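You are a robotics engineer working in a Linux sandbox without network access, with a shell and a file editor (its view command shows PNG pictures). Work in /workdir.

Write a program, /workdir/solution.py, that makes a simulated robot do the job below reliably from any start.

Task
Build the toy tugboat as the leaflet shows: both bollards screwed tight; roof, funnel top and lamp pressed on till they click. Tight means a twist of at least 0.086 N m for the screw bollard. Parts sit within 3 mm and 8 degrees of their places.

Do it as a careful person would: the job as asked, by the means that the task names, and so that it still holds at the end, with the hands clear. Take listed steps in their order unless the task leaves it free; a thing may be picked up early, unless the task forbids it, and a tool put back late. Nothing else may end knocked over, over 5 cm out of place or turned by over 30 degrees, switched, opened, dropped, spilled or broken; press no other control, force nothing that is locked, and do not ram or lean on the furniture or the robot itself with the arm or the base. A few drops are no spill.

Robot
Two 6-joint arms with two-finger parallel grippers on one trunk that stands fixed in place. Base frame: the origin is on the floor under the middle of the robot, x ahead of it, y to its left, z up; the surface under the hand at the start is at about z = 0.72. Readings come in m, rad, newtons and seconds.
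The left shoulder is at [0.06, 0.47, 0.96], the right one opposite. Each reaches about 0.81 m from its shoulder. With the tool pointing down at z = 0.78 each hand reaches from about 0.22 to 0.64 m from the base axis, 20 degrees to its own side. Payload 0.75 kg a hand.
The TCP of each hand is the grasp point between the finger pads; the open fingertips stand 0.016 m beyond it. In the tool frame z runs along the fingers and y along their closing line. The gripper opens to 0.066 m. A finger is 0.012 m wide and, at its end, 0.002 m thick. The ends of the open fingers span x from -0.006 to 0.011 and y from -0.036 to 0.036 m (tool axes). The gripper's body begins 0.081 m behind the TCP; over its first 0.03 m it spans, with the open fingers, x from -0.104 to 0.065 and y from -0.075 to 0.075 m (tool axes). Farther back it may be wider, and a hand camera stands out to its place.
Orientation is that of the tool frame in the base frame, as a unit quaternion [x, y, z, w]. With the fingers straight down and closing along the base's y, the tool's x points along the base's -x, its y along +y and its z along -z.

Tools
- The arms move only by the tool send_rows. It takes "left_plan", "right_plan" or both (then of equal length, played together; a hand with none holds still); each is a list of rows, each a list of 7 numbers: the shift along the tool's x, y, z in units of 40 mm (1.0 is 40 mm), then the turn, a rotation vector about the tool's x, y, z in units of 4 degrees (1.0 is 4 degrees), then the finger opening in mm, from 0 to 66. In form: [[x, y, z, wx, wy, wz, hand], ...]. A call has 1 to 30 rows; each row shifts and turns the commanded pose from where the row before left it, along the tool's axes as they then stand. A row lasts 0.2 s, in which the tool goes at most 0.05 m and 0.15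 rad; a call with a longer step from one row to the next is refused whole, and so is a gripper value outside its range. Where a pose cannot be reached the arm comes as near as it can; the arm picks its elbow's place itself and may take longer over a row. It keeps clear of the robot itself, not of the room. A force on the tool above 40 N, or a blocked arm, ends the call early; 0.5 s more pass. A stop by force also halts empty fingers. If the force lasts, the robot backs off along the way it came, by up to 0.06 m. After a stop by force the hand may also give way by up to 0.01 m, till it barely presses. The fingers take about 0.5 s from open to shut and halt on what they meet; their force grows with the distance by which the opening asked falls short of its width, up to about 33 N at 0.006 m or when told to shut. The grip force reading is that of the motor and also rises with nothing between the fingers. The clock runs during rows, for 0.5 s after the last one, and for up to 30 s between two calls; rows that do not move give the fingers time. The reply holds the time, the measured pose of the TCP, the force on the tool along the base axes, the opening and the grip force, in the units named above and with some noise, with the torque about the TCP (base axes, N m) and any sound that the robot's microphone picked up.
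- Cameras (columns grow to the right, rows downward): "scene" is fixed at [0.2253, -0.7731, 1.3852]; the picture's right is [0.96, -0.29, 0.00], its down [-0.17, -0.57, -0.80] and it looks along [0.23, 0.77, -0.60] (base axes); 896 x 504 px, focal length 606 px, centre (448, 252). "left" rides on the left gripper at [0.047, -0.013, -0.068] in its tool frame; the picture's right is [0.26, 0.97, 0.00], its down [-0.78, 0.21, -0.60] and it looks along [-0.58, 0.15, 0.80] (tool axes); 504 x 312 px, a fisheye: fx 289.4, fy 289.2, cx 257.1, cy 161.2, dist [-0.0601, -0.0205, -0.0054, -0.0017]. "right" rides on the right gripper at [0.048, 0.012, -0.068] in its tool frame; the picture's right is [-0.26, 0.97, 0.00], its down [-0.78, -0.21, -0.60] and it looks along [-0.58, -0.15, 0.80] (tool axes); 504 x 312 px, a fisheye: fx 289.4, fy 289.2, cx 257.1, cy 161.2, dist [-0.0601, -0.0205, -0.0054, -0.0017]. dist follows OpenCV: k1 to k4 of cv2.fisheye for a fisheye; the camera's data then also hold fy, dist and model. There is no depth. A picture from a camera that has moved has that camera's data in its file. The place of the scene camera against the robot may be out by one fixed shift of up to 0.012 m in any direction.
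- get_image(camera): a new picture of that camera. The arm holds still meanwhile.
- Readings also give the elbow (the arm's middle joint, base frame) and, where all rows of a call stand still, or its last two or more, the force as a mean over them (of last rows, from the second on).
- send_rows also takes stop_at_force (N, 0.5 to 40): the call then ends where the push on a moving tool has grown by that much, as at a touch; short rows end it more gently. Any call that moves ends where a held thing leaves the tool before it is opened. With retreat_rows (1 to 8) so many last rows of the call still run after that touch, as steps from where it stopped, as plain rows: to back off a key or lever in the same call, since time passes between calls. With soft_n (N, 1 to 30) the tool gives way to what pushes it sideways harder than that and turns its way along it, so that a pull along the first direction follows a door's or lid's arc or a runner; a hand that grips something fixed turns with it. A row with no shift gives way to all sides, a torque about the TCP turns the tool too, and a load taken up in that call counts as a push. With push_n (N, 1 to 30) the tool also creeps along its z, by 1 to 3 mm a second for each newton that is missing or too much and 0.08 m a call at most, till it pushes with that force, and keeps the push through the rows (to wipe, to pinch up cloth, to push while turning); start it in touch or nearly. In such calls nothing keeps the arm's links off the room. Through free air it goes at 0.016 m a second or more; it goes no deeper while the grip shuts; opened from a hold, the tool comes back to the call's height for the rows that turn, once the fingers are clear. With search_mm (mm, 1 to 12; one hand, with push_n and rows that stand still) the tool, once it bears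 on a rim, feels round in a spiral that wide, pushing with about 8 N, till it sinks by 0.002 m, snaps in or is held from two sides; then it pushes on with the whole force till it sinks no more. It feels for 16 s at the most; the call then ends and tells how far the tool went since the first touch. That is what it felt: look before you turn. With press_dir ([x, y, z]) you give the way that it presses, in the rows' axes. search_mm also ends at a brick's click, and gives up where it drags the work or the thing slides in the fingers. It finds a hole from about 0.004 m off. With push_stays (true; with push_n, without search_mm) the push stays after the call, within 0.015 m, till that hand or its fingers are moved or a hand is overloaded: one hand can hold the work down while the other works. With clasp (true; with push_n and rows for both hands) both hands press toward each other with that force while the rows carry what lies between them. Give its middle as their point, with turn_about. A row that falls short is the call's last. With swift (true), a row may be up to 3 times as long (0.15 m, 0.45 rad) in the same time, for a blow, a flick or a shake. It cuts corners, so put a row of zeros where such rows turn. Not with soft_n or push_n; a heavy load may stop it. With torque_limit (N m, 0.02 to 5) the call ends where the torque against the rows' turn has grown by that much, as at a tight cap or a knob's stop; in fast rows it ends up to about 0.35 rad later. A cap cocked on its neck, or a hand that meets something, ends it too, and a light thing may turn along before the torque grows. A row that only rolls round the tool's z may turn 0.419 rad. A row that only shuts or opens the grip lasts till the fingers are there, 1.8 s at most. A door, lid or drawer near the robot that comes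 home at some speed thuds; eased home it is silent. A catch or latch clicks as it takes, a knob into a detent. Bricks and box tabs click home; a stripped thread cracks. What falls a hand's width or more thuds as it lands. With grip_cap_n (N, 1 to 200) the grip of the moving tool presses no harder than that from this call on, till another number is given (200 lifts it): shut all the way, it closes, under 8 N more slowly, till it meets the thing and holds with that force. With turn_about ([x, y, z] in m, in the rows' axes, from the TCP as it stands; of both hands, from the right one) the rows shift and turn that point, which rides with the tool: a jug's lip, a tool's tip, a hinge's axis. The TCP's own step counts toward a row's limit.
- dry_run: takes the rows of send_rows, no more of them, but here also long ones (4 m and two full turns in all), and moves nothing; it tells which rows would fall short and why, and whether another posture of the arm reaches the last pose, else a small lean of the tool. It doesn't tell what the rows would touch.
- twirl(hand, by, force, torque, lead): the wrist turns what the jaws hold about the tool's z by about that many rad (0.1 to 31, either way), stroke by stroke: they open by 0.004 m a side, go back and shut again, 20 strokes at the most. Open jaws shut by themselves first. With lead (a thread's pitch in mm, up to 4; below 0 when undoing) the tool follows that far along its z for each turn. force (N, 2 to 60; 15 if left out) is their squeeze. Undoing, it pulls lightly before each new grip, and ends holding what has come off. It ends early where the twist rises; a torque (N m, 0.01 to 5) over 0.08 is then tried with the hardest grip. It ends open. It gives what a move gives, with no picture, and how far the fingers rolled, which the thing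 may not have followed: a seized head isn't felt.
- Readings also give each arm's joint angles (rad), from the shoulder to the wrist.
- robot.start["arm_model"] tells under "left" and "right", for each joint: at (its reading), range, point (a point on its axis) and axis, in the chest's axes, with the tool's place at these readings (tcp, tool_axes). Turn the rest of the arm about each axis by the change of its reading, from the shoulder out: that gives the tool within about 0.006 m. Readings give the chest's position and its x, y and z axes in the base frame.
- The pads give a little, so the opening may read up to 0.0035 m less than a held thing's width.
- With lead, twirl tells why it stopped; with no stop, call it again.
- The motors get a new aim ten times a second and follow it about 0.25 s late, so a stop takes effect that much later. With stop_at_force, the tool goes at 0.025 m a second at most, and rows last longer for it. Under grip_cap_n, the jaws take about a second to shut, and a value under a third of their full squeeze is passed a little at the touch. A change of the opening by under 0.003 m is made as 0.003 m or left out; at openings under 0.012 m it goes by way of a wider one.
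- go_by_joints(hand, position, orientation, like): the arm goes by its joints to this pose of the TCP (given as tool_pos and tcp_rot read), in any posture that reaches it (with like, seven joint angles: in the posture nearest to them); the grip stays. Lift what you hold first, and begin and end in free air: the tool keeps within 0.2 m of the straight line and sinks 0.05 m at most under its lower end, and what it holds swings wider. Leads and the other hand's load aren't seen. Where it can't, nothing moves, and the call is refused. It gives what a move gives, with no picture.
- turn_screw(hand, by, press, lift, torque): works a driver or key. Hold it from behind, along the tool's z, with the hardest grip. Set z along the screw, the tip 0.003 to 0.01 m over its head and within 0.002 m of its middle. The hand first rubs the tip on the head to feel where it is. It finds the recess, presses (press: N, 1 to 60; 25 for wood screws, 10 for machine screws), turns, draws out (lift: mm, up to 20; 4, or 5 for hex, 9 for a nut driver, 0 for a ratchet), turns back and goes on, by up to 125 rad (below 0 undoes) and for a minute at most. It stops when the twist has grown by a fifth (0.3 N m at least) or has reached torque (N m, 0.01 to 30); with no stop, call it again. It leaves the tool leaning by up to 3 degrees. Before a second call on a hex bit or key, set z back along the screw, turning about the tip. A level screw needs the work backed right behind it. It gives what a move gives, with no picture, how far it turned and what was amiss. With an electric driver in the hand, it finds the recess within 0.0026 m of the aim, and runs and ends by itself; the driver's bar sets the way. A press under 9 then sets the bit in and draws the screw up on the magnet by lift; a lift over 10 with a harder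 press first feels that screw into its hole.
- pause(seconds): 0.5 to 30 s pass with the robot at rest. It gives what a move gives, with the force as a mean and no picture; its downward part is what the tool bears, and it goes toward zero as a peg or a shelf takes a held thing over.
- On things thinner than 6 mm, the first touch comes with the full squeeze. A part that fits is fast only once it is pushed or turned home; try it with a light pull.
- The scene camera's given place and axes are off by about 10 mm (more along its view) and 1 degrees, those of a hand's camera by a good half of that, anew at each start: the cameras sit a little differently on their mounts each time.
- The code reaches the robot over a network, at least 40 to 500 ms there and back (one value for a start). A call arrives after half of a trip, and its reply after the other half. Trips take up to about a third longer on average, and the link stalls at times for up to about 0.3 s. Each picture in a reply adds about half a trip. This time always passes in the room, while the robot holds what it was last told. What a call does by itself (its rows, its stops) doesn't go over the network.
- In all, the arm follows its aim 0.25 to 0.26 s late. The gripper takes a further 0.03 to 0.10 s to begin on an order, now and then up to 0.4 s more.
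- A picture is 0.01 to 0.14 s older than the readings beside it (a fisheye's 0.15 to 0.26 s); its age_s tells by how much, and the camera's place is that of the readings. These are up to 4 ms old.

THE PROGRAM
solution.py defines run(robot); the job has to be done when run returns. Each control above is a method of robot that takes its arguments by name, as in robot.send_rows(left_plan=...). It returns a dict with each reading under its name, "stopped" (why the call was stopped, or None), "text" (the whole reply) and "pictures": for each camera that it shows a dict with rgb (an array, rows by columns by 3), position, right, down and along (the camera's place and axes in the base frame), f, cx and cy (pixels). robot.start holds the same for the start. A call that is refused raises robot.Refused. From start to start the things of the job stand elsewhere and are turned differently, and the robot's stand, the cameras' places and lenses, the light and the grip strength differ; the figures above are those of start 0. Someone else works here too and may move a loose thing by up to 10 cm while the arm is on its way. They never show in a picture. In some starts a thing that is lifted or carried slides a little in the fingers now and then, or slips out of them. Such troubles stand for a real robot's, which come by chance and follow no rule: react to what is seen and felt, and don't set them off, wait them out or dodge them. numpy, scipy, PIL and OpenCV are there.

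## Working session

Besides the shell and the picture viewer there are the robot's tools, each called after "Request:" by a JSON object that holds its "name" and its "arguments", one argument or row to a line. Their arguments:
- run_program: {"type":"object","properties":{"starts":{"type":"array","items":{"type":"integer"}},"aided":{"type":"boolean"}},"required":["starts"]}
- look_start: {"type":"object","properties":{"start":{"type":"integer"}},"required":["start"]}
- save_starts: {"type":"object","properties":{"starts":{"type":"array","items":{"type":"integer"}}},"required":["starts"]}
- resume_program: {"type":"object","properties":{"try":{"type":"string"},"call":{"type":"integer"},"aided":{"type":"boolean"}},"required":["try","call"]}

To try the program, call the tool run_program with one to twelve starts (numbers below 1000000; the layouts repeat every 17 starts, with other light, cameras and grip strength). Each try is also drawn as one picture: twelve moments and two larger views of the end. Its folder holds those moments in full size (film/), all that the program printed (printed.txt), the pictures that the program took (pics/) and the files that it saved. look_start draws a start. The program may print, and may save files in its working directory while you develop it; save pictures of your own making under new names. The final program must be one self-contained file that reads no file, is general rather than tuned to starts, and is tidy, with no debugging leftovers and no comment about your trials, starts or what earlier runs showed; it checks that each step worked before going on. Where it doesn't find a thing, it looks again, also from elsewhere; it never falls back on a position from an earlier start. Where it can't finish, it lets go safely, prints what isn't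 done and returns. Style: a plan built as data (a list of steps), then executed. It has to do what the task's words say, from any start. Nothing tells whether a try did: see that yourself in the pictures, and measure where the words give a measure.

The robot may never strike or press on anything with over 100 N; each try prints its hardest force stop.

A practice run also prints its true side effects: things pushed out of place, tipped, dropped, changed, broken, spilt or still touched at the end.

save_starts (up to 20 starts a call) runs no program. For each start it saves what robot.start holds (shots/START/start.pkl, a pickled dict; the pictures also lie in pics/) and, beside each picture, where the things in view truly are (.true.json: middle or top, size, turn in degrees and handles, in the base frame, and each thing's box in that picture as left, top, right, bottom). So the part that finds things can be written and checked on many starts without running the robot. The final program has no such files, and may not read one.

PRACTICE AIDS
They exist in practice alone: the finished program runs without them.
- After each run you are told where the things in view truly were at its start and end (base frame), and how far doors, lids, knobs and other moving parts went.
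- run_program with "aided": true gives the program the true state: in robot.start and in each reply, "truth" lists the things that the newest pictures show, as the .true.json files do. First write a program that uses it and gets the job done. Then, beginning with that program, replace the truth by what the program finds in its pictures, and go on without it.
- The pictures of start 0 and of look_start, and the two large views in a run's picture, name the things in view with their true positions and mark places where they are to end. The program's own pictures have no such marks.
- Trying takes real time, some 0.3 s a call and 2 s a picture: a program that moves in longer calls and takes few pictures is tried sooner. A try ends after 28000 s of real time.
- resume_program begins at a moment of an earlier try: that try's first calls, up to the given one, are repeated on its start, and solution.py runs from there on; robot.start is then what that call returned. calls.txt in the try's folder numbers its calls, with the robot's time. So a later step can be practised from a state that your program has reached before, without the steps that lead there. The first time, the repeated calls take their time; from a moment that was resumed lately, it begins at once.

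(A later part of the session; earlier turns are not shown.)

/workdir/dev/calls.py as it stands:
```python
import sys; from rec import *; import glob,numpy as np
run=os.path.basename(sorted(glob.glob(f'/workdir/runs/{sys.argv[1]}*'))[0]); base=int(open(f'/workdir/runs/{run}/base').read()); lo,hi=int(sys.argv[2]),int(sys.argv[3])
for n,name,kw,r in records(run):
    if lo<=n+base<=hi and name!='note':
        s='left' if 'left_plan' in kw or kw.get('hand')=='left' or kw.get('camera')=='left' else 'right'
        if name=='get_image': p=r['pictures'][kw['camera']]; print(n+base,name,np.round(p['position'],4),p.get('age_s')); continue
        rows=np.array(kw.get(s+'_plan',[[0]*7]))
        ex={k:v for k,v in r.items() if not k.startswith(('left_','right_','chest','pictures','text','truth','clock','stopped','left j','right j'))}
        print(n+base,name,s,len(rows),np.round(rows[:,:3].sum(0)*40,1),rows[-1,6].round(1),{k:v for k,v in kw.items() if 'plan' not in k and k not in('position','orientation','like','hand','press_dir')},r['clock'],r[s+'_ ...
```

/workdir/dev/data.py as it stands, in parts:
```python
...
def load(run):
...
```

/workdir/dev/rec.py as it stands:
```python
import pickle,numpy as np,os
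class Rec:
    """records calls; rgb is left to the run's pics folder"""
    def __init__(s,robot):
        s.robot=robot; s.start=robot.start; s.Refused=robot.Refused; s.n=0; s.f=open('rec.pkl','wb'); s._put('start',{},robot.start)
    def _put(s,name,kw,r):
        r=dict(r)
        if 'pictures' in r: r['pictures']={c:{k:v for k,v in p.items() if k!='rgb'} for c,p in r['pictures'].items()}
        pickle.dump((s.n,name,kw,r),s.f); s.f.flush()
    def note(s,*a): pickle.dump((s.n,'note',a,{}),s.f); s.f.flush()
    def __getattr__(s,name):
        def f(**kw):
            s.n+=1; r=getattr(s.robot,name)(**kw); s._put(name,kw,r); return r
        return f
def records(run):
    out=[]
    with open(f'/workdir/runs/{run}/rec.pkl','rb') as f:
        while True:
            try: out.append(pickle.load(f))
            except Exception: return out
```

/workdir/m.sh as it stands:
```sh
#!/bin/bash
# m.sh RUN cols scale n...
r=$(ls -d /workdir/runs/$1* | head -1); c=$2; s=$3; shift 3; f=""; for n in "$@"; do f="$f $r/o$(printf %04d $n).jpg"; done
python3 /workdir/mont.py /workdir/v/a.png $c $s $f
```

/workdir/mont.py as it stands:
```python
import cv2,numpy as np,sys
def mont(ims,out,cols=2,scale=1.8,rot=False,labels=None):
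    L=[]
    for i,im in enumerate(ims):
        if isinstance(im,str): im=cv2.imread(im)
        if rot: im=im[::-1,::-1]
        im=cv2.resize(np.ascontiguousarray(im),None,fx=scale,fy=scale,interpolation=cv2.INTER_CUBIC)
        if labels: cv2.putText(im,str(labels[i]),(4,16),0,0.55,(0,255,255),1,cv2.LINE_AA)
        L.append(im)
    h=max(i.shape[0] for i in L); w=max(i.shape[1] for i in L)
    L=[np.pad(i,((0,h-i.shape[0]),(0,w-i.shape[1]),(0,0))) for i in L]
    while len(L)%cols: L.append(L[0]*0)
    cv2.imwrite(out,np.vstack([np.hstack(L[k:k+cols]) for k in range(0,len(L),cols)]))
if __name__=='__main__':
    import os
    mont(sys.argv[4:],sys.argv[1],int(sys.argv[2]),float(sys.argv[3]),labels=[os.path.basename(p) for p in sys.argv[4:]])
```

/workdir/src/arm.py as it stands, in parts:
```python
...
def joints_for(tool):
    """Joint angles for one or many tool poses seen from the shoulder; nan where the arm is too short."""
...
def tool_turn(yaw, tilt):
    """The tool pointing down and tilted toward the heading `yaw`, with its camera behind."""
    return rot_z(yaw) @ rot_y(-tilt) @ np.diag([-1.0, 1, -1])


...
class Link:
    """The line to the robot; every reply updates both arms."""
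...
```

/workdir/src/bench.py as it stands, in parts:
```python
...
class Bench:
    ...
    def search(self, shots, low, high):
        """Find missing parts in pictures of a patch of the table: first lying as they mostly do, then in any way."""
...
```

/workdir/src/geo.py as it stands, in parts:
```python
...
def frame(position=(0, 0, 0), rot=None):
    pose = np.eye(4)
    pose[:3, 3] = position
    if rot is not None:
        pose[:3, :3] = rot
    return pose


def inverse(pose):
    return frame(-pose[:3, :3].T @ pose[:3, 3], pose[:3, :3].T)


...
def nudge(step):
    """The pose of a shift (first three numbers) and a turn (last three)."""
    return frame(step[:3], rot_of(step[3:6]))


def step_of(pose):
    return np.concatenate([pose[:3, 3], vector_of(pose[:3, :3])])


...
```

View /workdir/runs/021_start2/film.png

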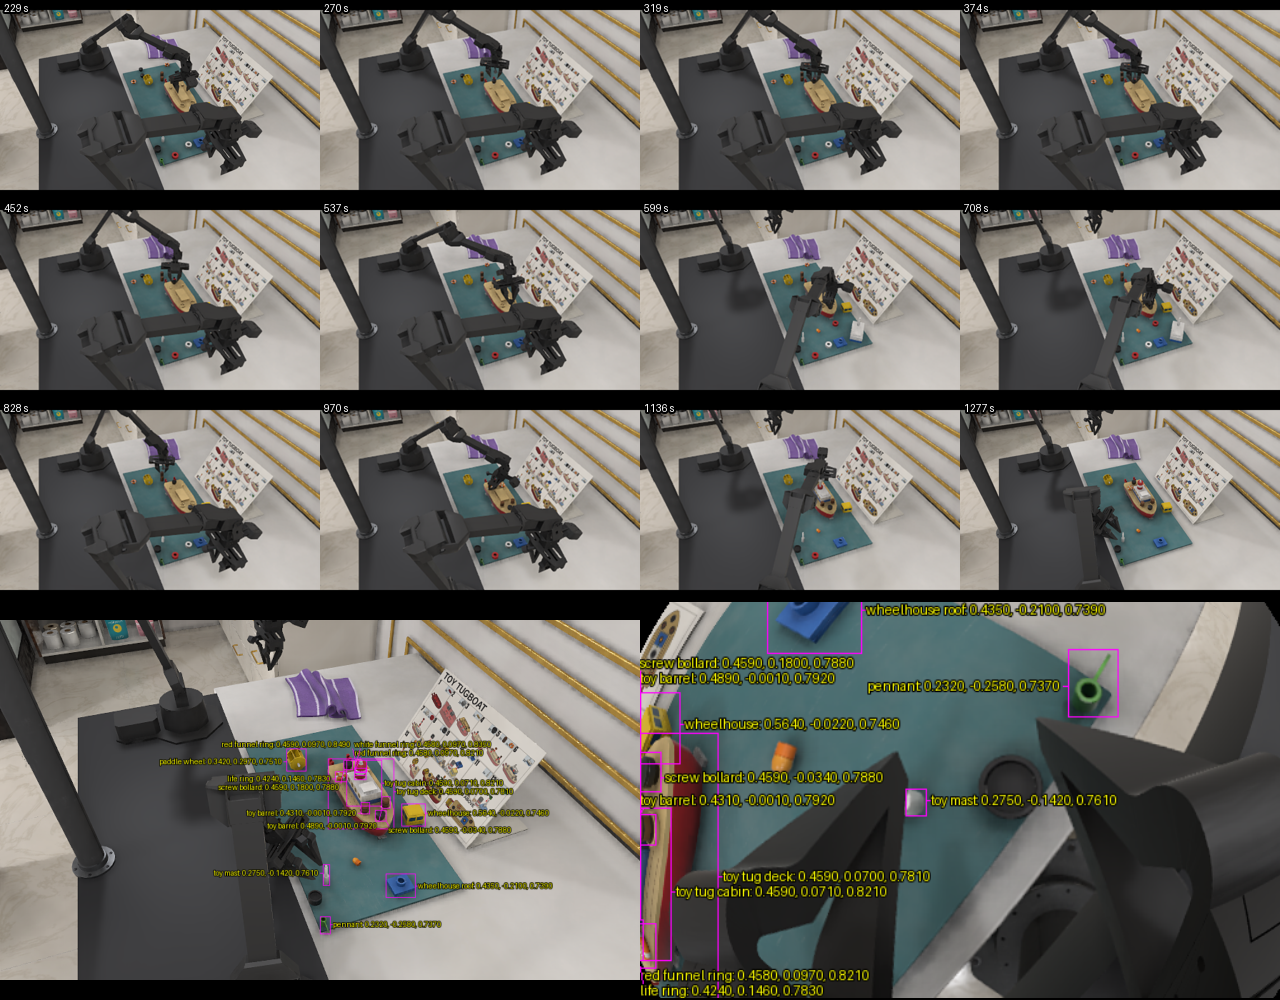

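```bash
cd /workdir; ls -l --time-style=full-iso runs/021*/state* runs/021*/base runs/021*/film.png | awk '{print $7,$9}'; python3 dev/calls.py 021 643 646 | cut -c1-600; sed -n '/^ 530 lower red/,/^ 564 ==/p' runs/021*/log.txt; for r in 016 020; do ls -l --time-style=full-iso runs/$r*/state* runs/$r*/base runs/$r*/film.png | awk '{print $7,$9}'; done
```

```text
09:36:26.970597333 runs/021_start2/base
00:00:00.000000000 runs/021_start2/film.png
09:38:07.845235354 runs/021_start2/state0483.pkl
09:39:26.412025779 runs/021_start2/state0502.pkl
09:41:15.381414780 runs/021_start2/state0530.pkl
09:43:34.652040174 runs/021_start2/state0564.pkl
09:47:36.763503395 runs/021_start2/state0604.pkl
09:49:52.363859814 runs/021_start2/state0644.pkl
643 send_rows right 7 [ 28.1  -7.5 -29.6] 34.6 {} 1271.8 [0.4439, 0.0958, 0.8856] 0.0347 [0.4, 0.6, -0.4] [0.04, -0.02, 0.02] None 
644 get_image [0.4469 0.0757 0.966 ] 0.165
645 send_rows right 22 [-219.3  260.3   13.2] 39.5 {} 1276.9 [0.2254, -0.1681, 0.827] 0.0398 [0.6, 0.9, 0.5] [-0.01, 0.01, -0.01] None {'right hand out of reach, approached as far as the arm can': "row 19 (row 19: the arm would meet the robot's body; short by 0.01 m and 0.0 rad)"}
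 530 lower red funnel ring right tilt 35.00 toll 1.65 
 532   look 0.62/990 trim [-1.3 -0.3 -0.6 0.0 0.5 -0.1] part 0.86/191 [0.4 0.7 -0.0 0.0 -0.0 -2.8] o0532
 534     steer 0.00 [1.1 0.4 13.3] 1.15 owed 0.48 F [-1.2 -0.7 0.7]
 535     steer 10.00 [0.7 0.4 3.6] 0.87 owed 0.85 F [-0.7 -0.2 0.8]
 536     steer 1.78 [-0.8 -0.0 1.4] 0.85 owed 0.35 F [-1.5 -1.0 1.3]
 537   gripped 28.50 29.60 [0.8 1.4]
 538     in hand 3 0.77 [-3.4 -0.2 -0.2 -0.1 -0.2 -0.1]
 538   look 0.63/656 trim [-1.2 -0.6 -0.2 0.1 0.8 -0.2] o0538
 541     in hand 1 0.78 [0.4 -0.1 0.1 0.2 -0.2 0.0]
 541   look 0.69/1216 trim [-1.2 1.6 -0.1 -0.1 -0.2 -0.1] o0541
 543     in hand 1 0.86 [0.2 -0.1 -0.1 0.1 0.2 -0.0]
 543   look 0.68/1322 trim [-3.7 1.9 -0.7 -0.1 -0.6 -0.2] o0543
 543   host [0.1 -0.1 -0.0 0.0 -0.0 0.0]
 544     steer 0.00 [-0.2 -0.0 53.5] 0.18 owed 0.00 F [-0.2 -0.6 -0.1]
 545     steer 2.50 [0.6 0.4 53.6] 0.72 owed 2.62 F [-0.1 0.1 0.7]
 546     steer 1.38 [-0.6 0.8 51.6] 0.99 owed 2.05 F [0.2 2.2 1.0]
 547     steer 1.95 [1.6 -0.4 50.1] 1.62 owed 2.47 F [0.8 0.3 0.6]
 548     steer 1.20 [-0.5 0.6 48.7] 0.79 owed 2.28 F [-1.6 -1.1 0.1]
 549     steer 1.20 [0.0 0.2 45.4] 0.24 owed 0.20 F [1.2 1.8 1.5]
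 550     steer 5.00 [1.4 -0.3 45.6] 1.40 owed 5.34 F [-0.5 0.7 2.7]
 551     steer 0.00 [0.8 0.9 45.3] 1.21 owed 5.10 F [1.5 1.9 4.5]
 552     steer 0.00 [0.2 -0.4 45.8] 0.47 owed 5.53 F [-0.2 0.1 2.1]
 553     steer 0.00 [-0.0 0.8 45.5] 0.84 owed 5.24 F [-0.2 -0.2 1.9]
 554     steer 0.00 [-0.4 -0.4 45.4] 0.57 owed 5.16 F [0.5 1.0 3.3]
 555     steer 0.00 [1.0 0.2 45.5] 0.99 owed 5.32 F [1.0 1.6 2.8]
 556     steer 0.00 [-0.8 0.4 45.5] 0.88 owed 5.27 F [0.0 0.6 1.9]
 557     steer 0.00 [0.7 -1.4 45.5] 1.62 owed 5.24 F [-1.4 -1.8 0.9]
 558     steer 0.00 [0.9 1.7 45.2] 1.90 owed 4.93 F [1.0 0.8 5.9]
 559     steer 0.00 [-1.5 -0.6 45.2] 1.58 owed 4.96 F [2.0 2.9 1.8]
 560     steer 0.00 [1.5 -0.5 45.3] 1.55 owed 5.09 F [2.1 1.4 3.2]
 562   opened 34.30 34.60 [0.1 0.4 -0.4]
 564   seated False 45.32 0.65/109 [0.3 0.2 -0.4 0.7 0.5 -0.2] o0564
 564 == saved lower red funnel ring
08:10:17.383820239 runs/016_start2/base
00:00:00.000000000 runs/016_start2/film.png
08:11:07.451143509 runs/016_start2/state0082.pkl
08:12:08.042743478 runs/016_start2/state0110.pkl
08:13:14.077827180 runs/016_start2/state0139.pkl
08:14:07.734726638 runs/016_start2/state0164.pkl
08:52:34.312817900 runs/020_start2/base
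00:00:00.000000000 runs/020_start2/film.png
09:02:07.778059504 runs/020_start2/state0272.pkl
09:10:31.313786581 runs/020_start2/state0414.pkl
09:11:46.606528304 runs/020_start2/state0438.pkl
09:13:07.273043762 runs/020_start2/state0459.pkl
```

```bash
cd /workdir/dev; cat > t30.py <<'E'
from harness import *
from rec import records
R=records('021_start2')
last=R[0][3]['clock']; tot={}
rows=0;calls=0;imgs=0
for n,name,kw,r in R[1:]:
    if name=='send_rows':
        calls+=1; rows+=len(kw.get('left_plan',kw.get('right_plan')))
    elif name=='get_image': imgs+=1
print(calls,rows,imgs,R[-1][3]['clock']-last)
prev=last
for n,name,kw,r in R[1:60]:
    if 'clock' in r:
        print(n+459,name,len(kw.get('left_plan',kw.get('right_plan',[]))),round(r['clock']-prev,1),end='; '); prev=r['clock']
    else: print(n+459,name,end='; ')
print()
n,name,kw,r=R[-1]; r0=R[-3][3]
T=frame(r0['right_tool_pos'],Rotation.from_quat(r0['right_tcp_rot']).as_matrix())
for k,row in enumerate(kw['right_plan']):
    T=T@nudge(np.r_[np.array(row[:3])*.04,np.radians(row[3:6])*4])
    if k>12: print(k+1,T[:3,3]*1000,T[:3,2],T[:3,0],np.degrees(joints_for(inverse(frame(SHOULDERS['right']))@T)))
print(r['text'][:1500])
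E
python3 t30.py; cd ..; ./m.sh 021 2 1.2 541 543 564
```

```text
156 1331 30 376.5000000000001
460 send_rows 21 5.7; 461 get_image; 462 send_rows 5 1.8; 463 send_rows 9 2.5; 464 send_rows 9 2.4; 465 send_rows 1 1.0; 466 get_image; 467 send_rows 7 2.4; 468 send_rows 10 2.7; 469 get_image; 470 send_rows 6 2.3; 471 get_image; 472 send_rows 9 2.9; 473 send_rows 9 2.4; 474 send_rows 9 2.3; 475 send_rows 9 2.4; 476 send_rows 9 2.4; 477 send_rows 9 2.5; 478 send_rows 9 2.4; 479 send_rows 9 2.3; 480 send_rows 1 0.8; 481 send_rows 1 1.2; 482 send_rows 6 1.8; 483 get_image; 484 send_rows 17 4.8; 485 get_image; 486 send_rows 6 2.0; 487 send_rows 9 2.4; 488 send_rows 1 1.0; 489 get_image; 490 send_rows 7 2.4; 491 send_rows 13 3.3; 492 get_image; 493 send_rows 6 2.3; 494 get_image; 495 send_rows 9 2.9; 496 send_rows 9 2.4; 497 send_rows 9 2.4; 498 send_rows 9 2.4; 499 send_rows 1 0.8; 500 send_rows 1 0.9; 501 send_rows 6 1.9; 502 get_image; 503 send_rows 19 5.2; 504 send_rows 13 3.2; 505 get_image; 506 send_rows 6 2.0; 507 send_rows 9 2.4; 508 send_rows 9 2.4; 509 send_rows 9 2.4; 510 send_rows 9 2.5; 511 send_rows 1 1.5; 512 get_image; 513 send_rows 7 2.4; 514 send_rows 14 3.5; 515 get_image; 516 send_rows 6 2.1; 517 get_image; 518 send_rows 9 2.7; 
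14 [ 226.4  -158.01  887.72] [ 0.43 -0.39 -0.81] [ 0.62 -0.53  0.58] [ 78.42  18.75 106.81 -31.14  76.34 -47.61]
15 [ 220.73 -172.57  890.16] [ 0.44 -0.42 -0.8 ] [ 0.58 -0.55  0.61] [ 79.17  17.36 109.33 -31.51  77.61 -43.82]
16 [ 218.87 -179.1   887.92] [ 0.44 -0.44 -0.78] [ 0.56 -0.54  0.62] [ 79.41  17.66 110.04 -31.63  78.49 -42.73]
17 [ 219.31 -177.44  874.72] [ 0.44 -0.44 -0.78] [ 0.56 -0.54  0.63] [ 79.46  19.51 110.29 -32.02  76.77 -41.43]
18 [ 219.51 -175.26  839.16] [ 0.45 -0.44 -0.78] [ 0.56 -0.54  0.63] [ 79.61  24.44 110.97 -33.04  72.19 -37.97]
19 [ 218.27 -176.4   803.35] [ 0.45 -0.44 -0.78] [ 0.56 -0.54  0.63] [ 79.75  29.38 111.65 -34.07  67.6  -34.52]
20 [ 216.38 -179.48  776.52] [ 0.44 -0.44 -0.78] [ 0.56 -0.54  0.63] [ 79.85  33.08 112.15 -34.83  64.17 -31.95]
21 [ 214.89 -182.16  760.96] [ 0.44 -0.44 -0.78] [ 0.56 -0.54  0.62] [ 79.91  35.24 112.44 -35.28  62.17 -30.45]
22 [ 214.41 -183.05  756.53] [ 0.44 -0.44 -0.78] [ 0.56 -0.54  0.62] [ 79.92  35.85 112.52 -35.4   61.6  -30.02]
clock: 1276.9
left_tool_pos: [0.3219, 0.4686, 0.983]
left_tcp_rot: [-0.008, 1.0, 0.001, -0.009]
left_force: [-0.3, 0.0, 0.2]
left_ft_torque: [0.0, 0.0, 0.03]
left_opening: 0.0371
left_grip_force: 0.0
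left_joint angles: [0.007, -0.272, 0.0, 2.121, -0.002, 1.312, 0.021]
left_elbow: [0.0369, 0.4698, 1.265]
right_tool_pos: [0.2254, -0.1681, 0.827]
right_tcp_rot: [0.872, -0.362, 0.311, 0.106]
right_force: [0.6, 0.9, 0.5]
right_ft_torque: [-0.01, 0.01, -0.01]
right_opening: 0.0398
right_grip_force: 0.0
right_joint angles: [1.384, 0.459, 0.0, 1.934, -0.611, 1.206, -0.614]
right_elbow: [0.094, -0.2869, 1.2031]
right hand out of reach, approached as far as the arm can: row 19 (row 19: the arm would meet the robot's body; short by 0.01 m and 0.0 rad)
right joints allow a turn about the tool's z of: [0.0, -0.873]
chest position: [0.0001, -0.0001, 0.9599]
chest axes: [[1.0, 0.0, 0.0], [0.0, 1.0, 0.0], [0.0, 0.0, 1.0]]
```

View /workdir/v/a.png

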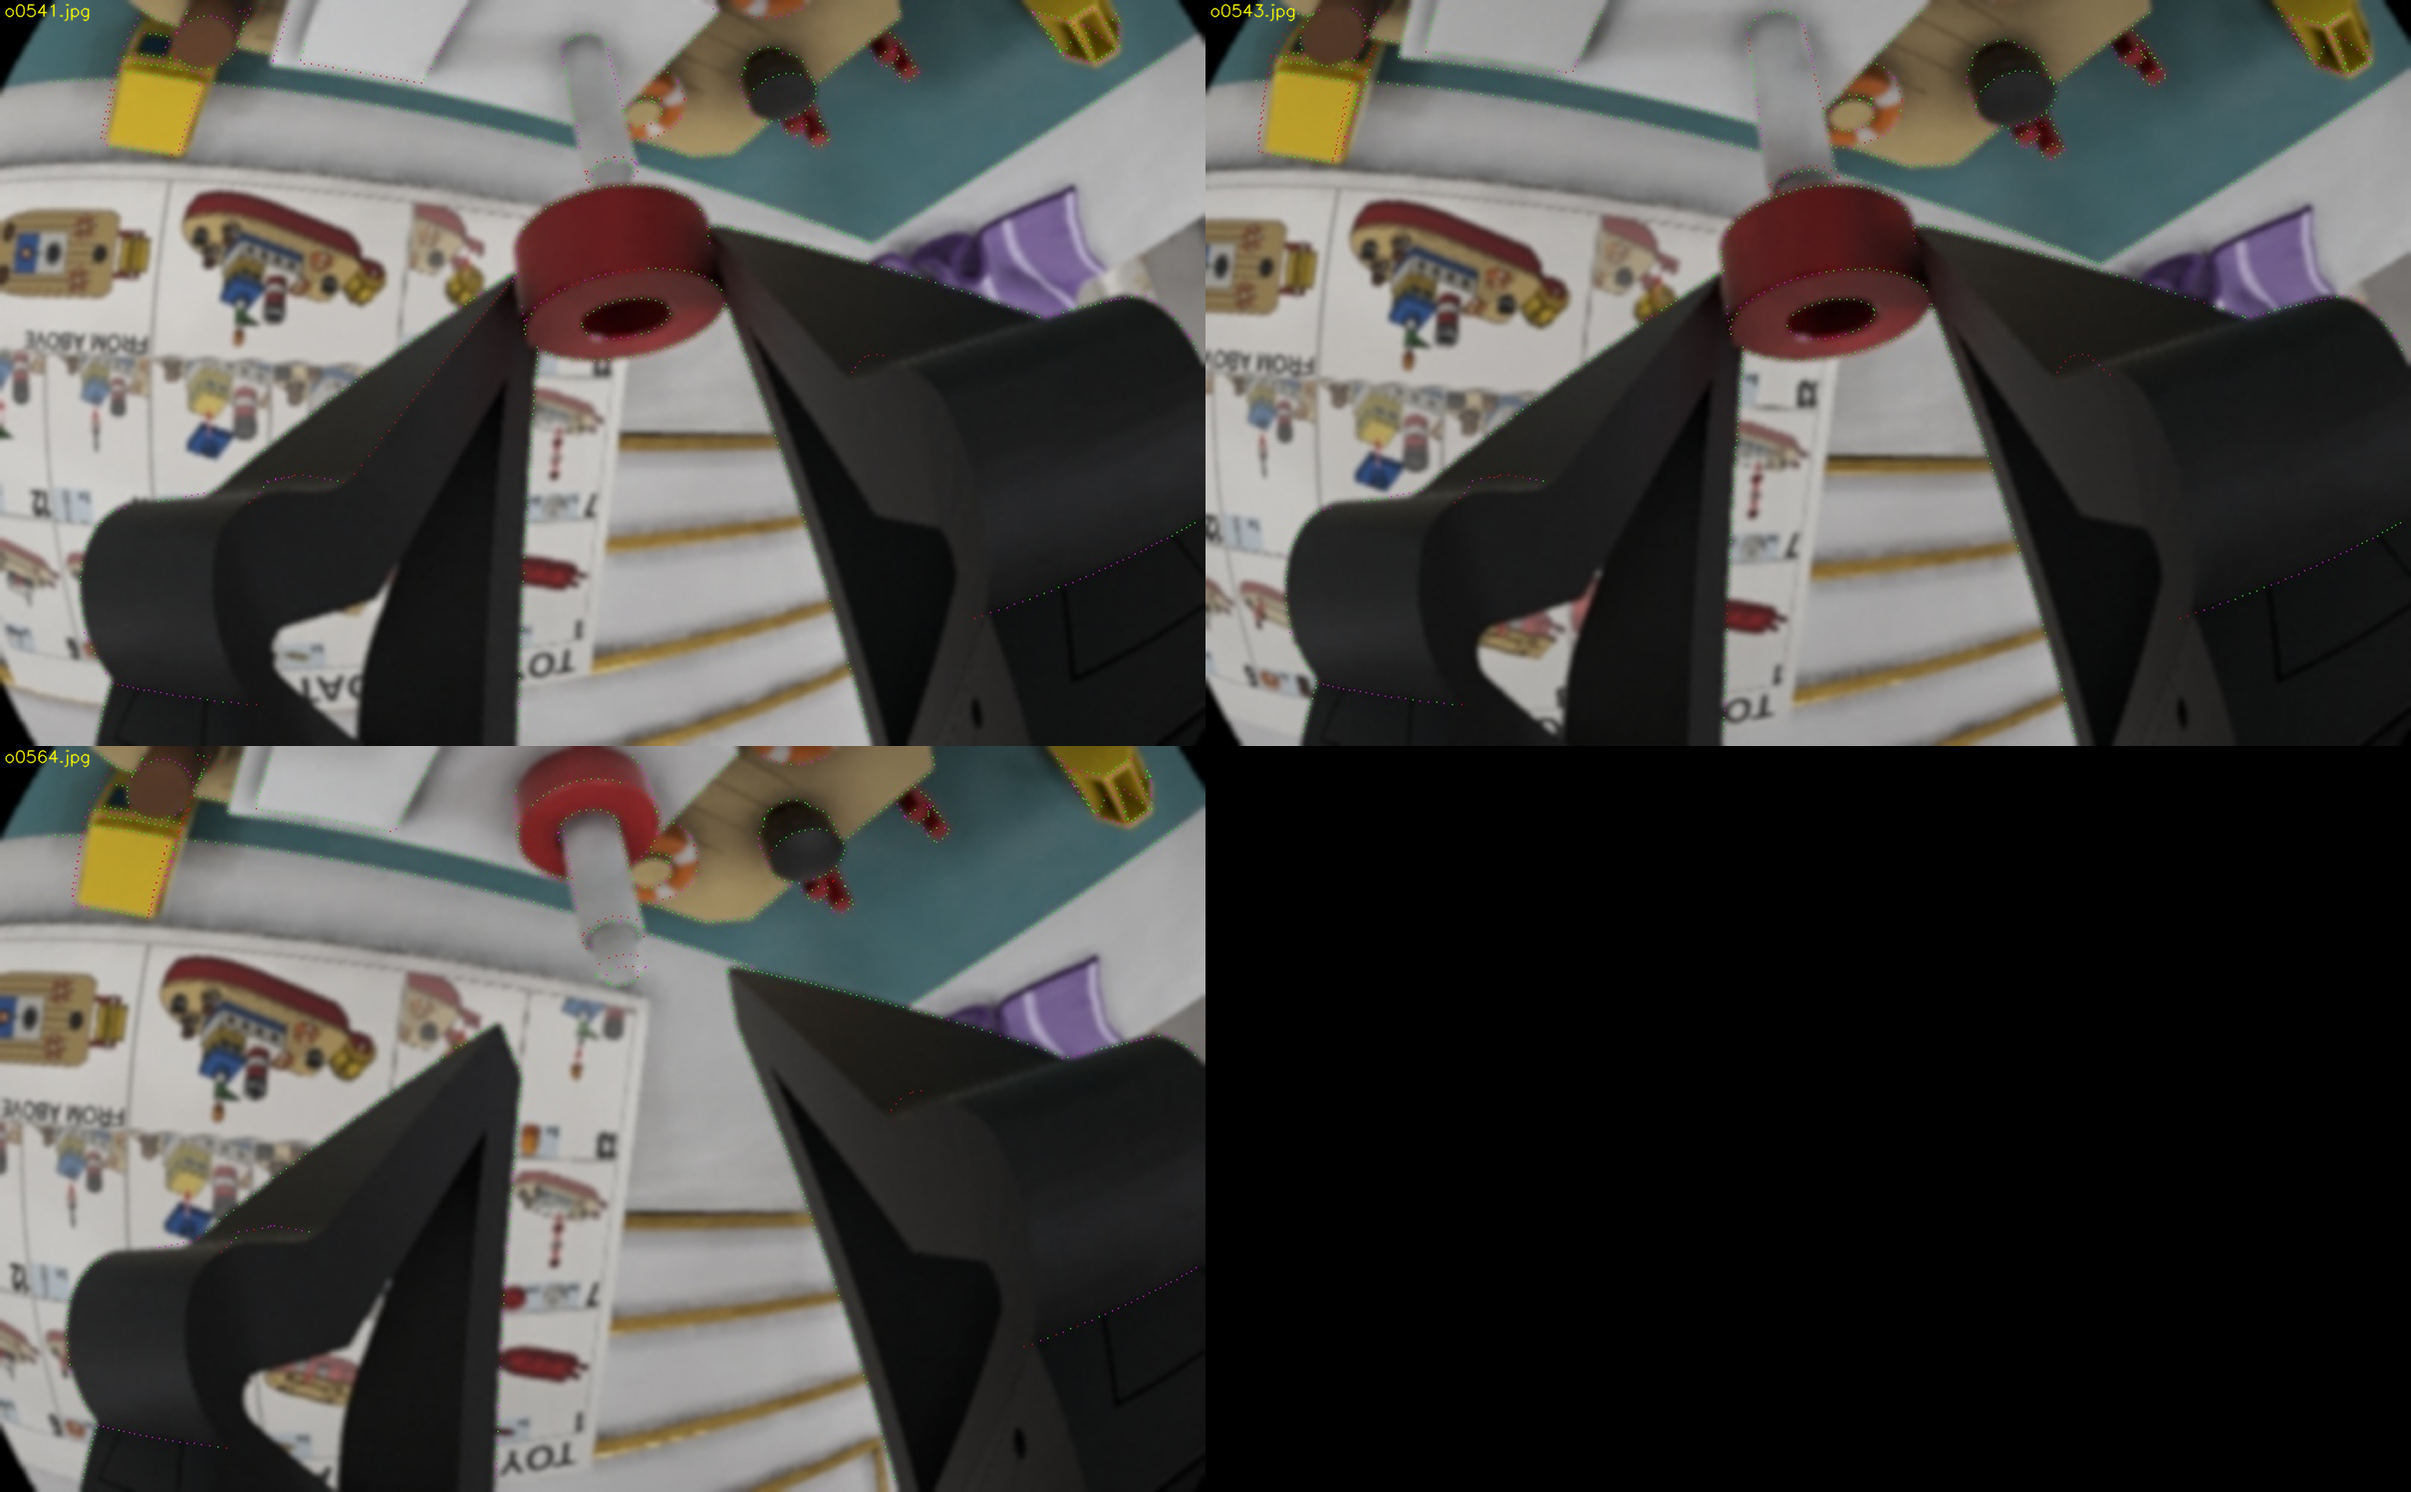

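```bash
cd /workdir; cat > solution.py <<'E'
import sys; sys.path[:0]=['/workdir/src','/workdir/dev']
from harness import *
def run(robot):
    link=Link(robot); arm=link.arms[0]
    T0=frame(robot.start['right_tool_pos'],Rotation.from_quat(robot.start['right_tcp_rot']).as_matrix())
    first=True
    for y in (-0.05,-0.17,-0.3):
      for yaw,tilt in ((0,0),(90,0),(-45,-40),(0,-20),(45,20)):
        for x in (0.14,0.18,0.22):
            R=tool_turn(np.radians(yaw),np.radians(tilt))
            ps=[T0,frame((x+0.05,y,0.98),R),frame((x,y,0.95),R)]+[frame((x,y,z),R) for z in np.arange(0.94,0.72,-0.01)]
            rows=[]
            for a,b in zip(ps,ps[1:]):
                s=step_of(inverse(a)@b); rows.append([float(v) for v in (*s[:3]/0.04,*np.degrees(s[3:])/4,50)])
            r=robot.dry_run(right_plan=rows)
            if first: print(r['text']); first=False
            t=[l for l in r['text'].split('\n') if 'row' in l or 'reach' in l]
            print(x,y,yaw,tilt,'|',' '.join(t)[:330])
E
```

```text
(no output)
```

Request:
{"name": "run_program", "arguments": {
  "starts": [2],
  "aided": true
}}

```text
start 2: the program ran to its end; ended at 3 s after 45 calls; force stops 0; side effects: none; picture: runs/022_start2/film.png
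truly, at the start (base frame, m): ballast weight middle [0.56, 0.228, 0.738], turned -50.0 degrees; ballast weight middle [0.505, 0.298, 0.738], turned 143.0 degrees; toy tug deck middle [0.305, 0.085, 0.737], turned -89.0 degrees; toy tug cabin middle [0.534, -0.188, 0.771], turned -126.0 degrees; wheelhouse middle [0.564, -0.022, 0.746], turned -97.0 degrees; red funnel ring middle [0.464, -0.098, 0.735], turned 79.0 degrees; white funnel ring middle [0.377, -0.206, 0.735], turned -84.0 degrees; red funnel ring middle [0.297, -0.239, 0.735], turned -114.0 degrees; toy mast middle [0.275, -0.142, 0.761], turned -83.0 degrees; pennant middle [0.232, -0.257, 0.737], turned 94.0 degrees; life ring middle [0.512, 0.426, 0.733], turned 161.0 degrees; toy barrel middle [0.427, 0.288, 0.742], turned -32.0 degrees; life ring middle [0.261, 0.328, 0.733], turned -161.0 degrees; toy barrel middle [0.443, 0.333, 0.742], turned 110.0 degrees; paddle wheel middle [0.342, 0.297, 0.751], turned 179.0 degrees; screw bollard middle [0.335, 0.426, 0.738], turned 132.0 degrees
truly, at the end (base frame, m): ballast weight middle [0.56, 0.228, 0.738], turned -50.0 degrees; ballast weight middle [0.505, 0.298, 0.738], turned 143.0 degrees; toy tug deck middle [0.305, 0.085, 0.737], turned -89.0 degrees; toy tug cabin middle [0.534, -0.188, 0.771], turned -126.0 degrees; wheelhouse middle [0.564, -0.022, 0.746], turned -97.0 degrees; red funnel ring middle [0.464, -0.098, 0.735], turned 79.0 degrees; white funnel ring middle [0.377, -0.206, 0.735], turned -84.0 degrees; red funnel ring middle [0.297, -0.239, 0.735], turned -114.0 degrees; toy mast middle [0.275, -0.142, 0.761], turned -83.0 degrees; pennant middle [0.232, -0.257, 0.737], turned 94.0 degrees; life ring middle [0.512, 0.426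, 0.733], turned 161.0 degrees; toy barrel middle [0.427, 0.288, 0.742], turned -32.0 degrees; life ring middle [0.261, 0.328, 0.733], turned -161.0 degrees; toy barrel middle [0.443, 0.333, 0.742], turned 110.0 degrees; paddle wheel middle [0.342, 0.297, 0.751], turned 179.0 degrees; screw bollard middle [0.335, 0.426, 0.738], turned 132.0 degrees
.0, 0.262, 0.0] rad about the base axes)
0.14 -0.3 90 0 | right hand would fall short: row 13, 14, 15, 16, 17, 18, 19, 20, 21, 22, 23, 24 (row 13: the arm would meet the robot's body; short by 0.01 m and 0.0 rad; no clear posture reaches the last pose from here)
0.18 -0.3 90 0 | right hand would fall short: row 13, 14, 15, 16, 17, 18, 19, 20, 21, 22, 23, 24 (row 13: the arm would meet the robot's body; short by 0.01 m and 0.0 rad; no clear posture reaches the last pose from here)
0.22 -0.3 90 0 | right hand would fall short: row 16, 17, 18, 19, 20, 21, 22, 23, 24 (row 16: the arm would meet the robot's body; short by 0.012 m and 0.0 rad; no clear posture reaches the last pose from here; it does with the tool turned by [-0.367, 0.367, 0.0] rad about the base axes)
0.14 -0.3 -45 -40 | right hand would fall short: row 13, 14, 15, 16, 17, 18, 19, 20, 21, 22, 23, 24 (row 13: the arm would meet the robot's body; short by 0.009 m and 0.0 rad; no clear posture reaches the last pose from here)
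0.18 -0.3 -45 -40 | right hand would fall short: row 13, 14, 15, 16, 17, 18, 19, 20, 21, 22, 23, 24 (row 13: the arm would meet the robot's body; short by 0.009 m and 0.0 rad; no clear posture reaches the last pose from here)
0.22 -0.3 -45 -40 | every row is in reach
0.14 -0.3 0 -20 | right hand would fall short: row 13, 14, 15, 16, 17, 18, 19, 20, 21, 22, 23, 24 (row 13: the arm would meet the robot's body; short by 0.011 m and 0.0 rad; no clear posture reaches the last pose from here)
0.18 -0.3 0 -20 | right hand would fall short: row 13, 14, 15, 16, 17, 18, 19, 20, 21, 22, 23, 24 (row 13: the arm would meet the robot's body; short by 0.009 m and 0.0 rad; no clear posture reaches the last pose from here; it does with the tool turned by [-0.349, 0.367, 0.122] rad about the base axes)
0.22 -0.3 0 -20 | every row is in reach
0.14 -0.3 45 20 | right hand would fall short: row 13, 14, 15, 16, 17, 18, 19, 20, 21, 22, 23, 24 (row 13: the arm would meet the robot's body; short by 0.012 m and 0.0 rad; no clear posture reaches the last pose from here)
0.18 -0.3 45 20 | right hand would fall short: row 13, 14, 15, 16, 17, 18, 19, 20, 21, 22, 23, 24 (row 13: the arm would meet the robot's body; short by 0.011 m and 0.0 rad; no clear posture reaches the last pose from here)
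0.22 -0.3 45 20 | right hand would fall short: row 15, 16, 17, 18, 19, 20, 21, 22, 23, 24 (row 15: the arm would meet the robot's body; short by 0.004 m and 0.0 rad; no clear posture reaches the last pose from here)
```

```bash
cd /workdir; python3 - <<'E'
import re
for l in open('runs/022_start2/printed.txt'):
    m=re.match(r'(\S+) (\S+) (\S+) (\S+) \| (.*)',l)
    if not m: print(l[:200].strip()); continue
    t=m.group(5); r=re.search(r'\(row (\d+): ([^;]*); short by (\S+)',t)
    print(m.group(2),m.group(3),m.group(4),m.group(1),(f'z={0.94-0.01*(int(r.group(1))-3):.2f} {r.group(2)[-12:]} {r.group(3)}' if r else 'ok'),end=' | ' if m.group(1)!='0.22' else '\n')
E
cd dev; python3 - <<'E'
from harness import *
import json
for s in (0,):
    c=json.load(open('/workdir/start0/pics/000_scene.json'))
    for px in ((247,108),(290,440),(300,500),(170,108)):
        d=np.array(c['along'])+np.array(c['right'])*(px[0]-c['cx'])/c['f']+np.array(c['down'])*(px[1]-c['cy'])/c['f']
        print(px,[np.round(np.array(c['position'])+d*(z-c['position'][2])/d[2],3).tolist() for z in (0.80,0.83)])
import pickle,glob
for f in sorted(glob.glob('/workdir/shots/*/start.pkl'))[:3]: print(f,pickle.load(open(f,'rb'))['chest position'])
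E
cat t24.py data.py; ls /workdir/shots
```

```text
right hand would fall short: row 13, 14, 15, 16, 17, 18, 19, 20, 21, 22, 23, 24 (row 13: the arm would meet the robot's body; short by 0.005 m and 0.0 rad; no clear posture reaches the last pose from
-0.05 0 0 0.14 z=0.84 robot's body 0.005 | -0.05 0 0 0.18 z=0.84 robot's body 0.004 | -0.05 0 0 0.22 z=0.75 robot's body 0.007
-0.05 90 0 0.14 z=0.84 robot's body 0.005 | -0.05 90 0 0.18 z=0.84 robot's body 0.004 | -0.05 90 0 0.22 z=0.81 robot's body 0.008
-0.05 -45 -40 0.14 z=0.84 robot's body 0.004 | -0.05 -45 -40 0.18 z=0.83 robot's body 0.012 | -0.05 -45 -40 0.22 ok
-0.05 0 -20 0.14 z=0.84 robot's body 0.005 | -0.05 0 -20 0.18 z=0.83 robot's body 0.013 | -0.05 0 -20 0.22 ok
-0.05 45 20 0.14 z=0.84 robot's body 0.006 | -0.05 45 20 0.18 z=0.84 robot's body 0.005 | -0.05 45 20 0.22 z=0.81 robot's body 0.008
-0.17 0 0 0.14 z=0.84 robot's body 0.008 | -0.17 0 0 0.18 z=0.84 robot's body 0.006 | -0.17 0 0 0.22 z=0.75 robot's body 0.009
-0.17 90 0 0.14 z=0.84 robot's body 0.007 | -0.17 90 0 0.18 z=0.84 robot's body 0.007 | -0.17 90 0 0.22 z=0.81 robot's body 0.009
-0.17 -45 -40 0.14 z=0.84 robot's body 0.007 | -0.17 -45 -40 0.18 z=0.84 robot's body 0.005 | -0.17 -45 -40 0.22 ok
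-0.17 0 -20 0.14 z=0.84 robot's body 0.008 | -0.17 0 -20 0.18 z=0.84 robot's body 0.005 | -0.17 0 -20 0.22 ok
-0.17 45 20 0.14 z=0.84 robot's body 0.009 | -0.17 45 20 0.18 z=0.84 robot's body 0.008 | -0.17 45 20 0.22 z=0.81 robot's body 0.01
-0.3 0 0 0.14 z=0.84 robot's body 0.011 | -0.3 0 0 0.18 z=0.84 robot's body 0.01 | -0.3 0 0 0.22 z=0.75 robot's body 0.013
-0.3 90 0 0.14 z=0.84 robot's body 0.01 | -0.3 90 0 0.18 z=0.84 robot's body 0.01 | -0.3 90 0 0.22 z=0.81 robot's body 0.012
-0.3 -45 -40 0.14 z=0.84 robot's body 0.009 | -0.3 -45 -40 0.18 z=0.84 robot's body 0.009 | -0.3 -45 -40 0.22 ok
-0.3 0 -20 0.14 z=0.84 robot's body 0.011 | -0.3 0 -20 0.18 z=0.84 robot's body 0.009 | -0.3 0 -20 0.22 ok
-0.3 45 20 0.14 z=0.84 robot's body 0.012 | -0.3 45 20 0.18 z=0.84 robot's body 0.011 | -0.3 45 20 0.22 z=0.82 robot's body 0.004
(247, 108) [[0.161, 0.663, 0.8], [0.164, 0.59, 0.83]]
(290, 440) [[0.176, -0.313, 0.8], [0.178, -0.337, 0.83]]
(300, 500) [[0.179, -0.391, 0.8], [0.182, -0.411, 0.83]]
(170, 108) [[-0.014, 0.716, 0.8], [-0.002, 0.64, 0.83]]
/workdir/shots/0/start.pkl [0.0001, 0.0001, 0.96]
/workdir/shots/1/start.pkl [-0.0001, -0.0, 0.9598]
/workdir/shots/10/start.pkl [0.0, -0.0002, 0.9601]
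from data import *
def desc(m):
    T=m.part.pose@m.tool; return f'{m.arm.side[0]}{np.degrees(np.arctan2(-T[2,0],-T[2,2])):.0f}({m.toll:.0f})'+('*' if m.width!=m.part.kind.pinches[0].width else '')
for run in (RUNS if len(sys.argv)<2 else [r for r in RUNS if r.split('start')[1] in sys.argv[1:]]):
    arms,shots,P=loadcal(run); link=L(); link.arms=list(arms.values()); B=Bench(link); B.parts=P; B.missing=[]; B.hull=P[0]; B.board=P[2]; P[0].fitted=True
    done={'hull':P[0]}; out=[]; t=time.time(); coming=[]
    for st in STEPS:
        seat=done[st.host].pose@st.offset
        for p in B.parts:
            if p.kind is st.kind and coming and st.kind is not WEIGHT:
                m=plan_move(B,p,seat,st.depth+0.015,coming)
                if m: out.append('EARLY '+p.kind.name+desc(m)); p.pose=m.relay
        done[st.name]=Part(st.kind,seat); coming.append(done[st.name])
    for st in STEPS:
        seat=done[st.host].pose@st.offset; s=st.name.split()[-1][:5]+':'
        for _ in range(3):
            m=min((plan_move(B,p,seat,st.depth+0.015) for p in B.parts if p.kind is st.kind and not p.fitted),key=lambda m:m.toll)
            if not np.isfinite(m.toll): s+='NONE'; break
            s+=desc(m)
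            if m.relay is None: break
            m.part.pose=m.relay
        m.part.pose=seat; m.part.fitted=True; done[st.name]=m.part
        if m.toll>3.5 or len(s)>16: out.append(s)
    print(run[4:],B.hull.pose[:2,3],round(time.time()-t),' '.join(out))
import sys; sys.path[:0]=['/workdir/src','/workdir/dev','/workdir']
from steps import *
from rec import records
from mont import mont
from draw import overlay
import glob,json,pickle,time
np.set_printoptions(linewidth=200,suppress=True,legacy='1.25',precision=2)
U=np.array([MM]*3+[np.pi/180]*3)
class L: pass
def load(run):
    R=records(run); link=L(); link.reply=R[0][3]
    arms={s:Arm(link,s) for s in('right','left')}
    files=sorted(f for f in glob.glob(f'/workdir/runs/{run}/pics/*.png') if '/000_' not in f)
    shots=[]; k=0
    for n,name,kw,r in R:
        if name=='get_image': last=dict(r['pictures'][kw['camera']]); last['rgb']=cv2.imread(files[k])[:,:,::-1]; assert kw['camera'] in files[k]; k+=1
        if name=='note' and kw[0]=='pic':
            a=arms[kw[1]]; a.joints,a.opening=kw[3],kw[4]; s=Shot(a,Picture(last)); s.tag=kw[2]; s.file=files[k-1]; shots.append(s)
    T={}
    for n,name,kw,r in R:
        for t in r.get('truth',[]): T[t['name'],tuple(t['centre'])]=t
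    return arms,shots,list(T.values())
RUNS=['010_start4']+[f'011_start{n}' for n in (0,1,2,5,6,7,10,11,12,15)]
def show(shots,parts,cols=3,scale=0.55,out='/workdir/v/a.png',**k):
    mont([overlay(s.picture,s.camera,[(p.shape,p.pose) for p in parts]+s.hand(),reach=2,**k) for s in shots],out,cols,scale,labels=[s.file[-13:] for s in shots])
NAMES={'toy tug deck':DECK_PLATE,'toy tug cabin':CABIN_BOX,'ballast weight':WEIGHT,'wheelhouse':WHEELHOUSE,'red funnel ring':RED_RING,'white funnel ring':WHITE_RING,'toy mast':MAST,'pennant':PENNANT,'life ring':LIFE_RING,'toy barrel':BARREL,'paddle wheel':WHEEL,'screw bollard':BOLLARD,'wheelhouse roof':ROOF_PLATE}
def truth_parts(T):
    P=[]
    for t in T:
        k=NAMES.get(t['name'])
        if k is None: continue
        pose=frame((*t['centre'][:2],BOARD_TOP),rot_z(np.radians(t['yaw'])))@k.rests[0]
        if k is PENNANT: pose=pose@frame((0.0125,0,0),rot_z(np.pi))
        P.append(Part(k,pose))
    return P
KINDS={k.name:k for k in KIT+[HULL,DECK_PLATE,BOARD]}
def loadcal(run):
    arms,shots,T=load(run); A,S,P=pickle.load(open(f'/workdir/runs/{run}/cal.pkl','rb'))
    for k,a in arms.items(): a.base,a.zero,a.mount=A[k]
    for s,x in zip(shots,S): s.slack=x
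    return arms,shots,[Part(KINDS[n],p) for n,p in P]
0
1
10
11
12
13
14
15
16
2
3
4
5
6
7
8
9
```

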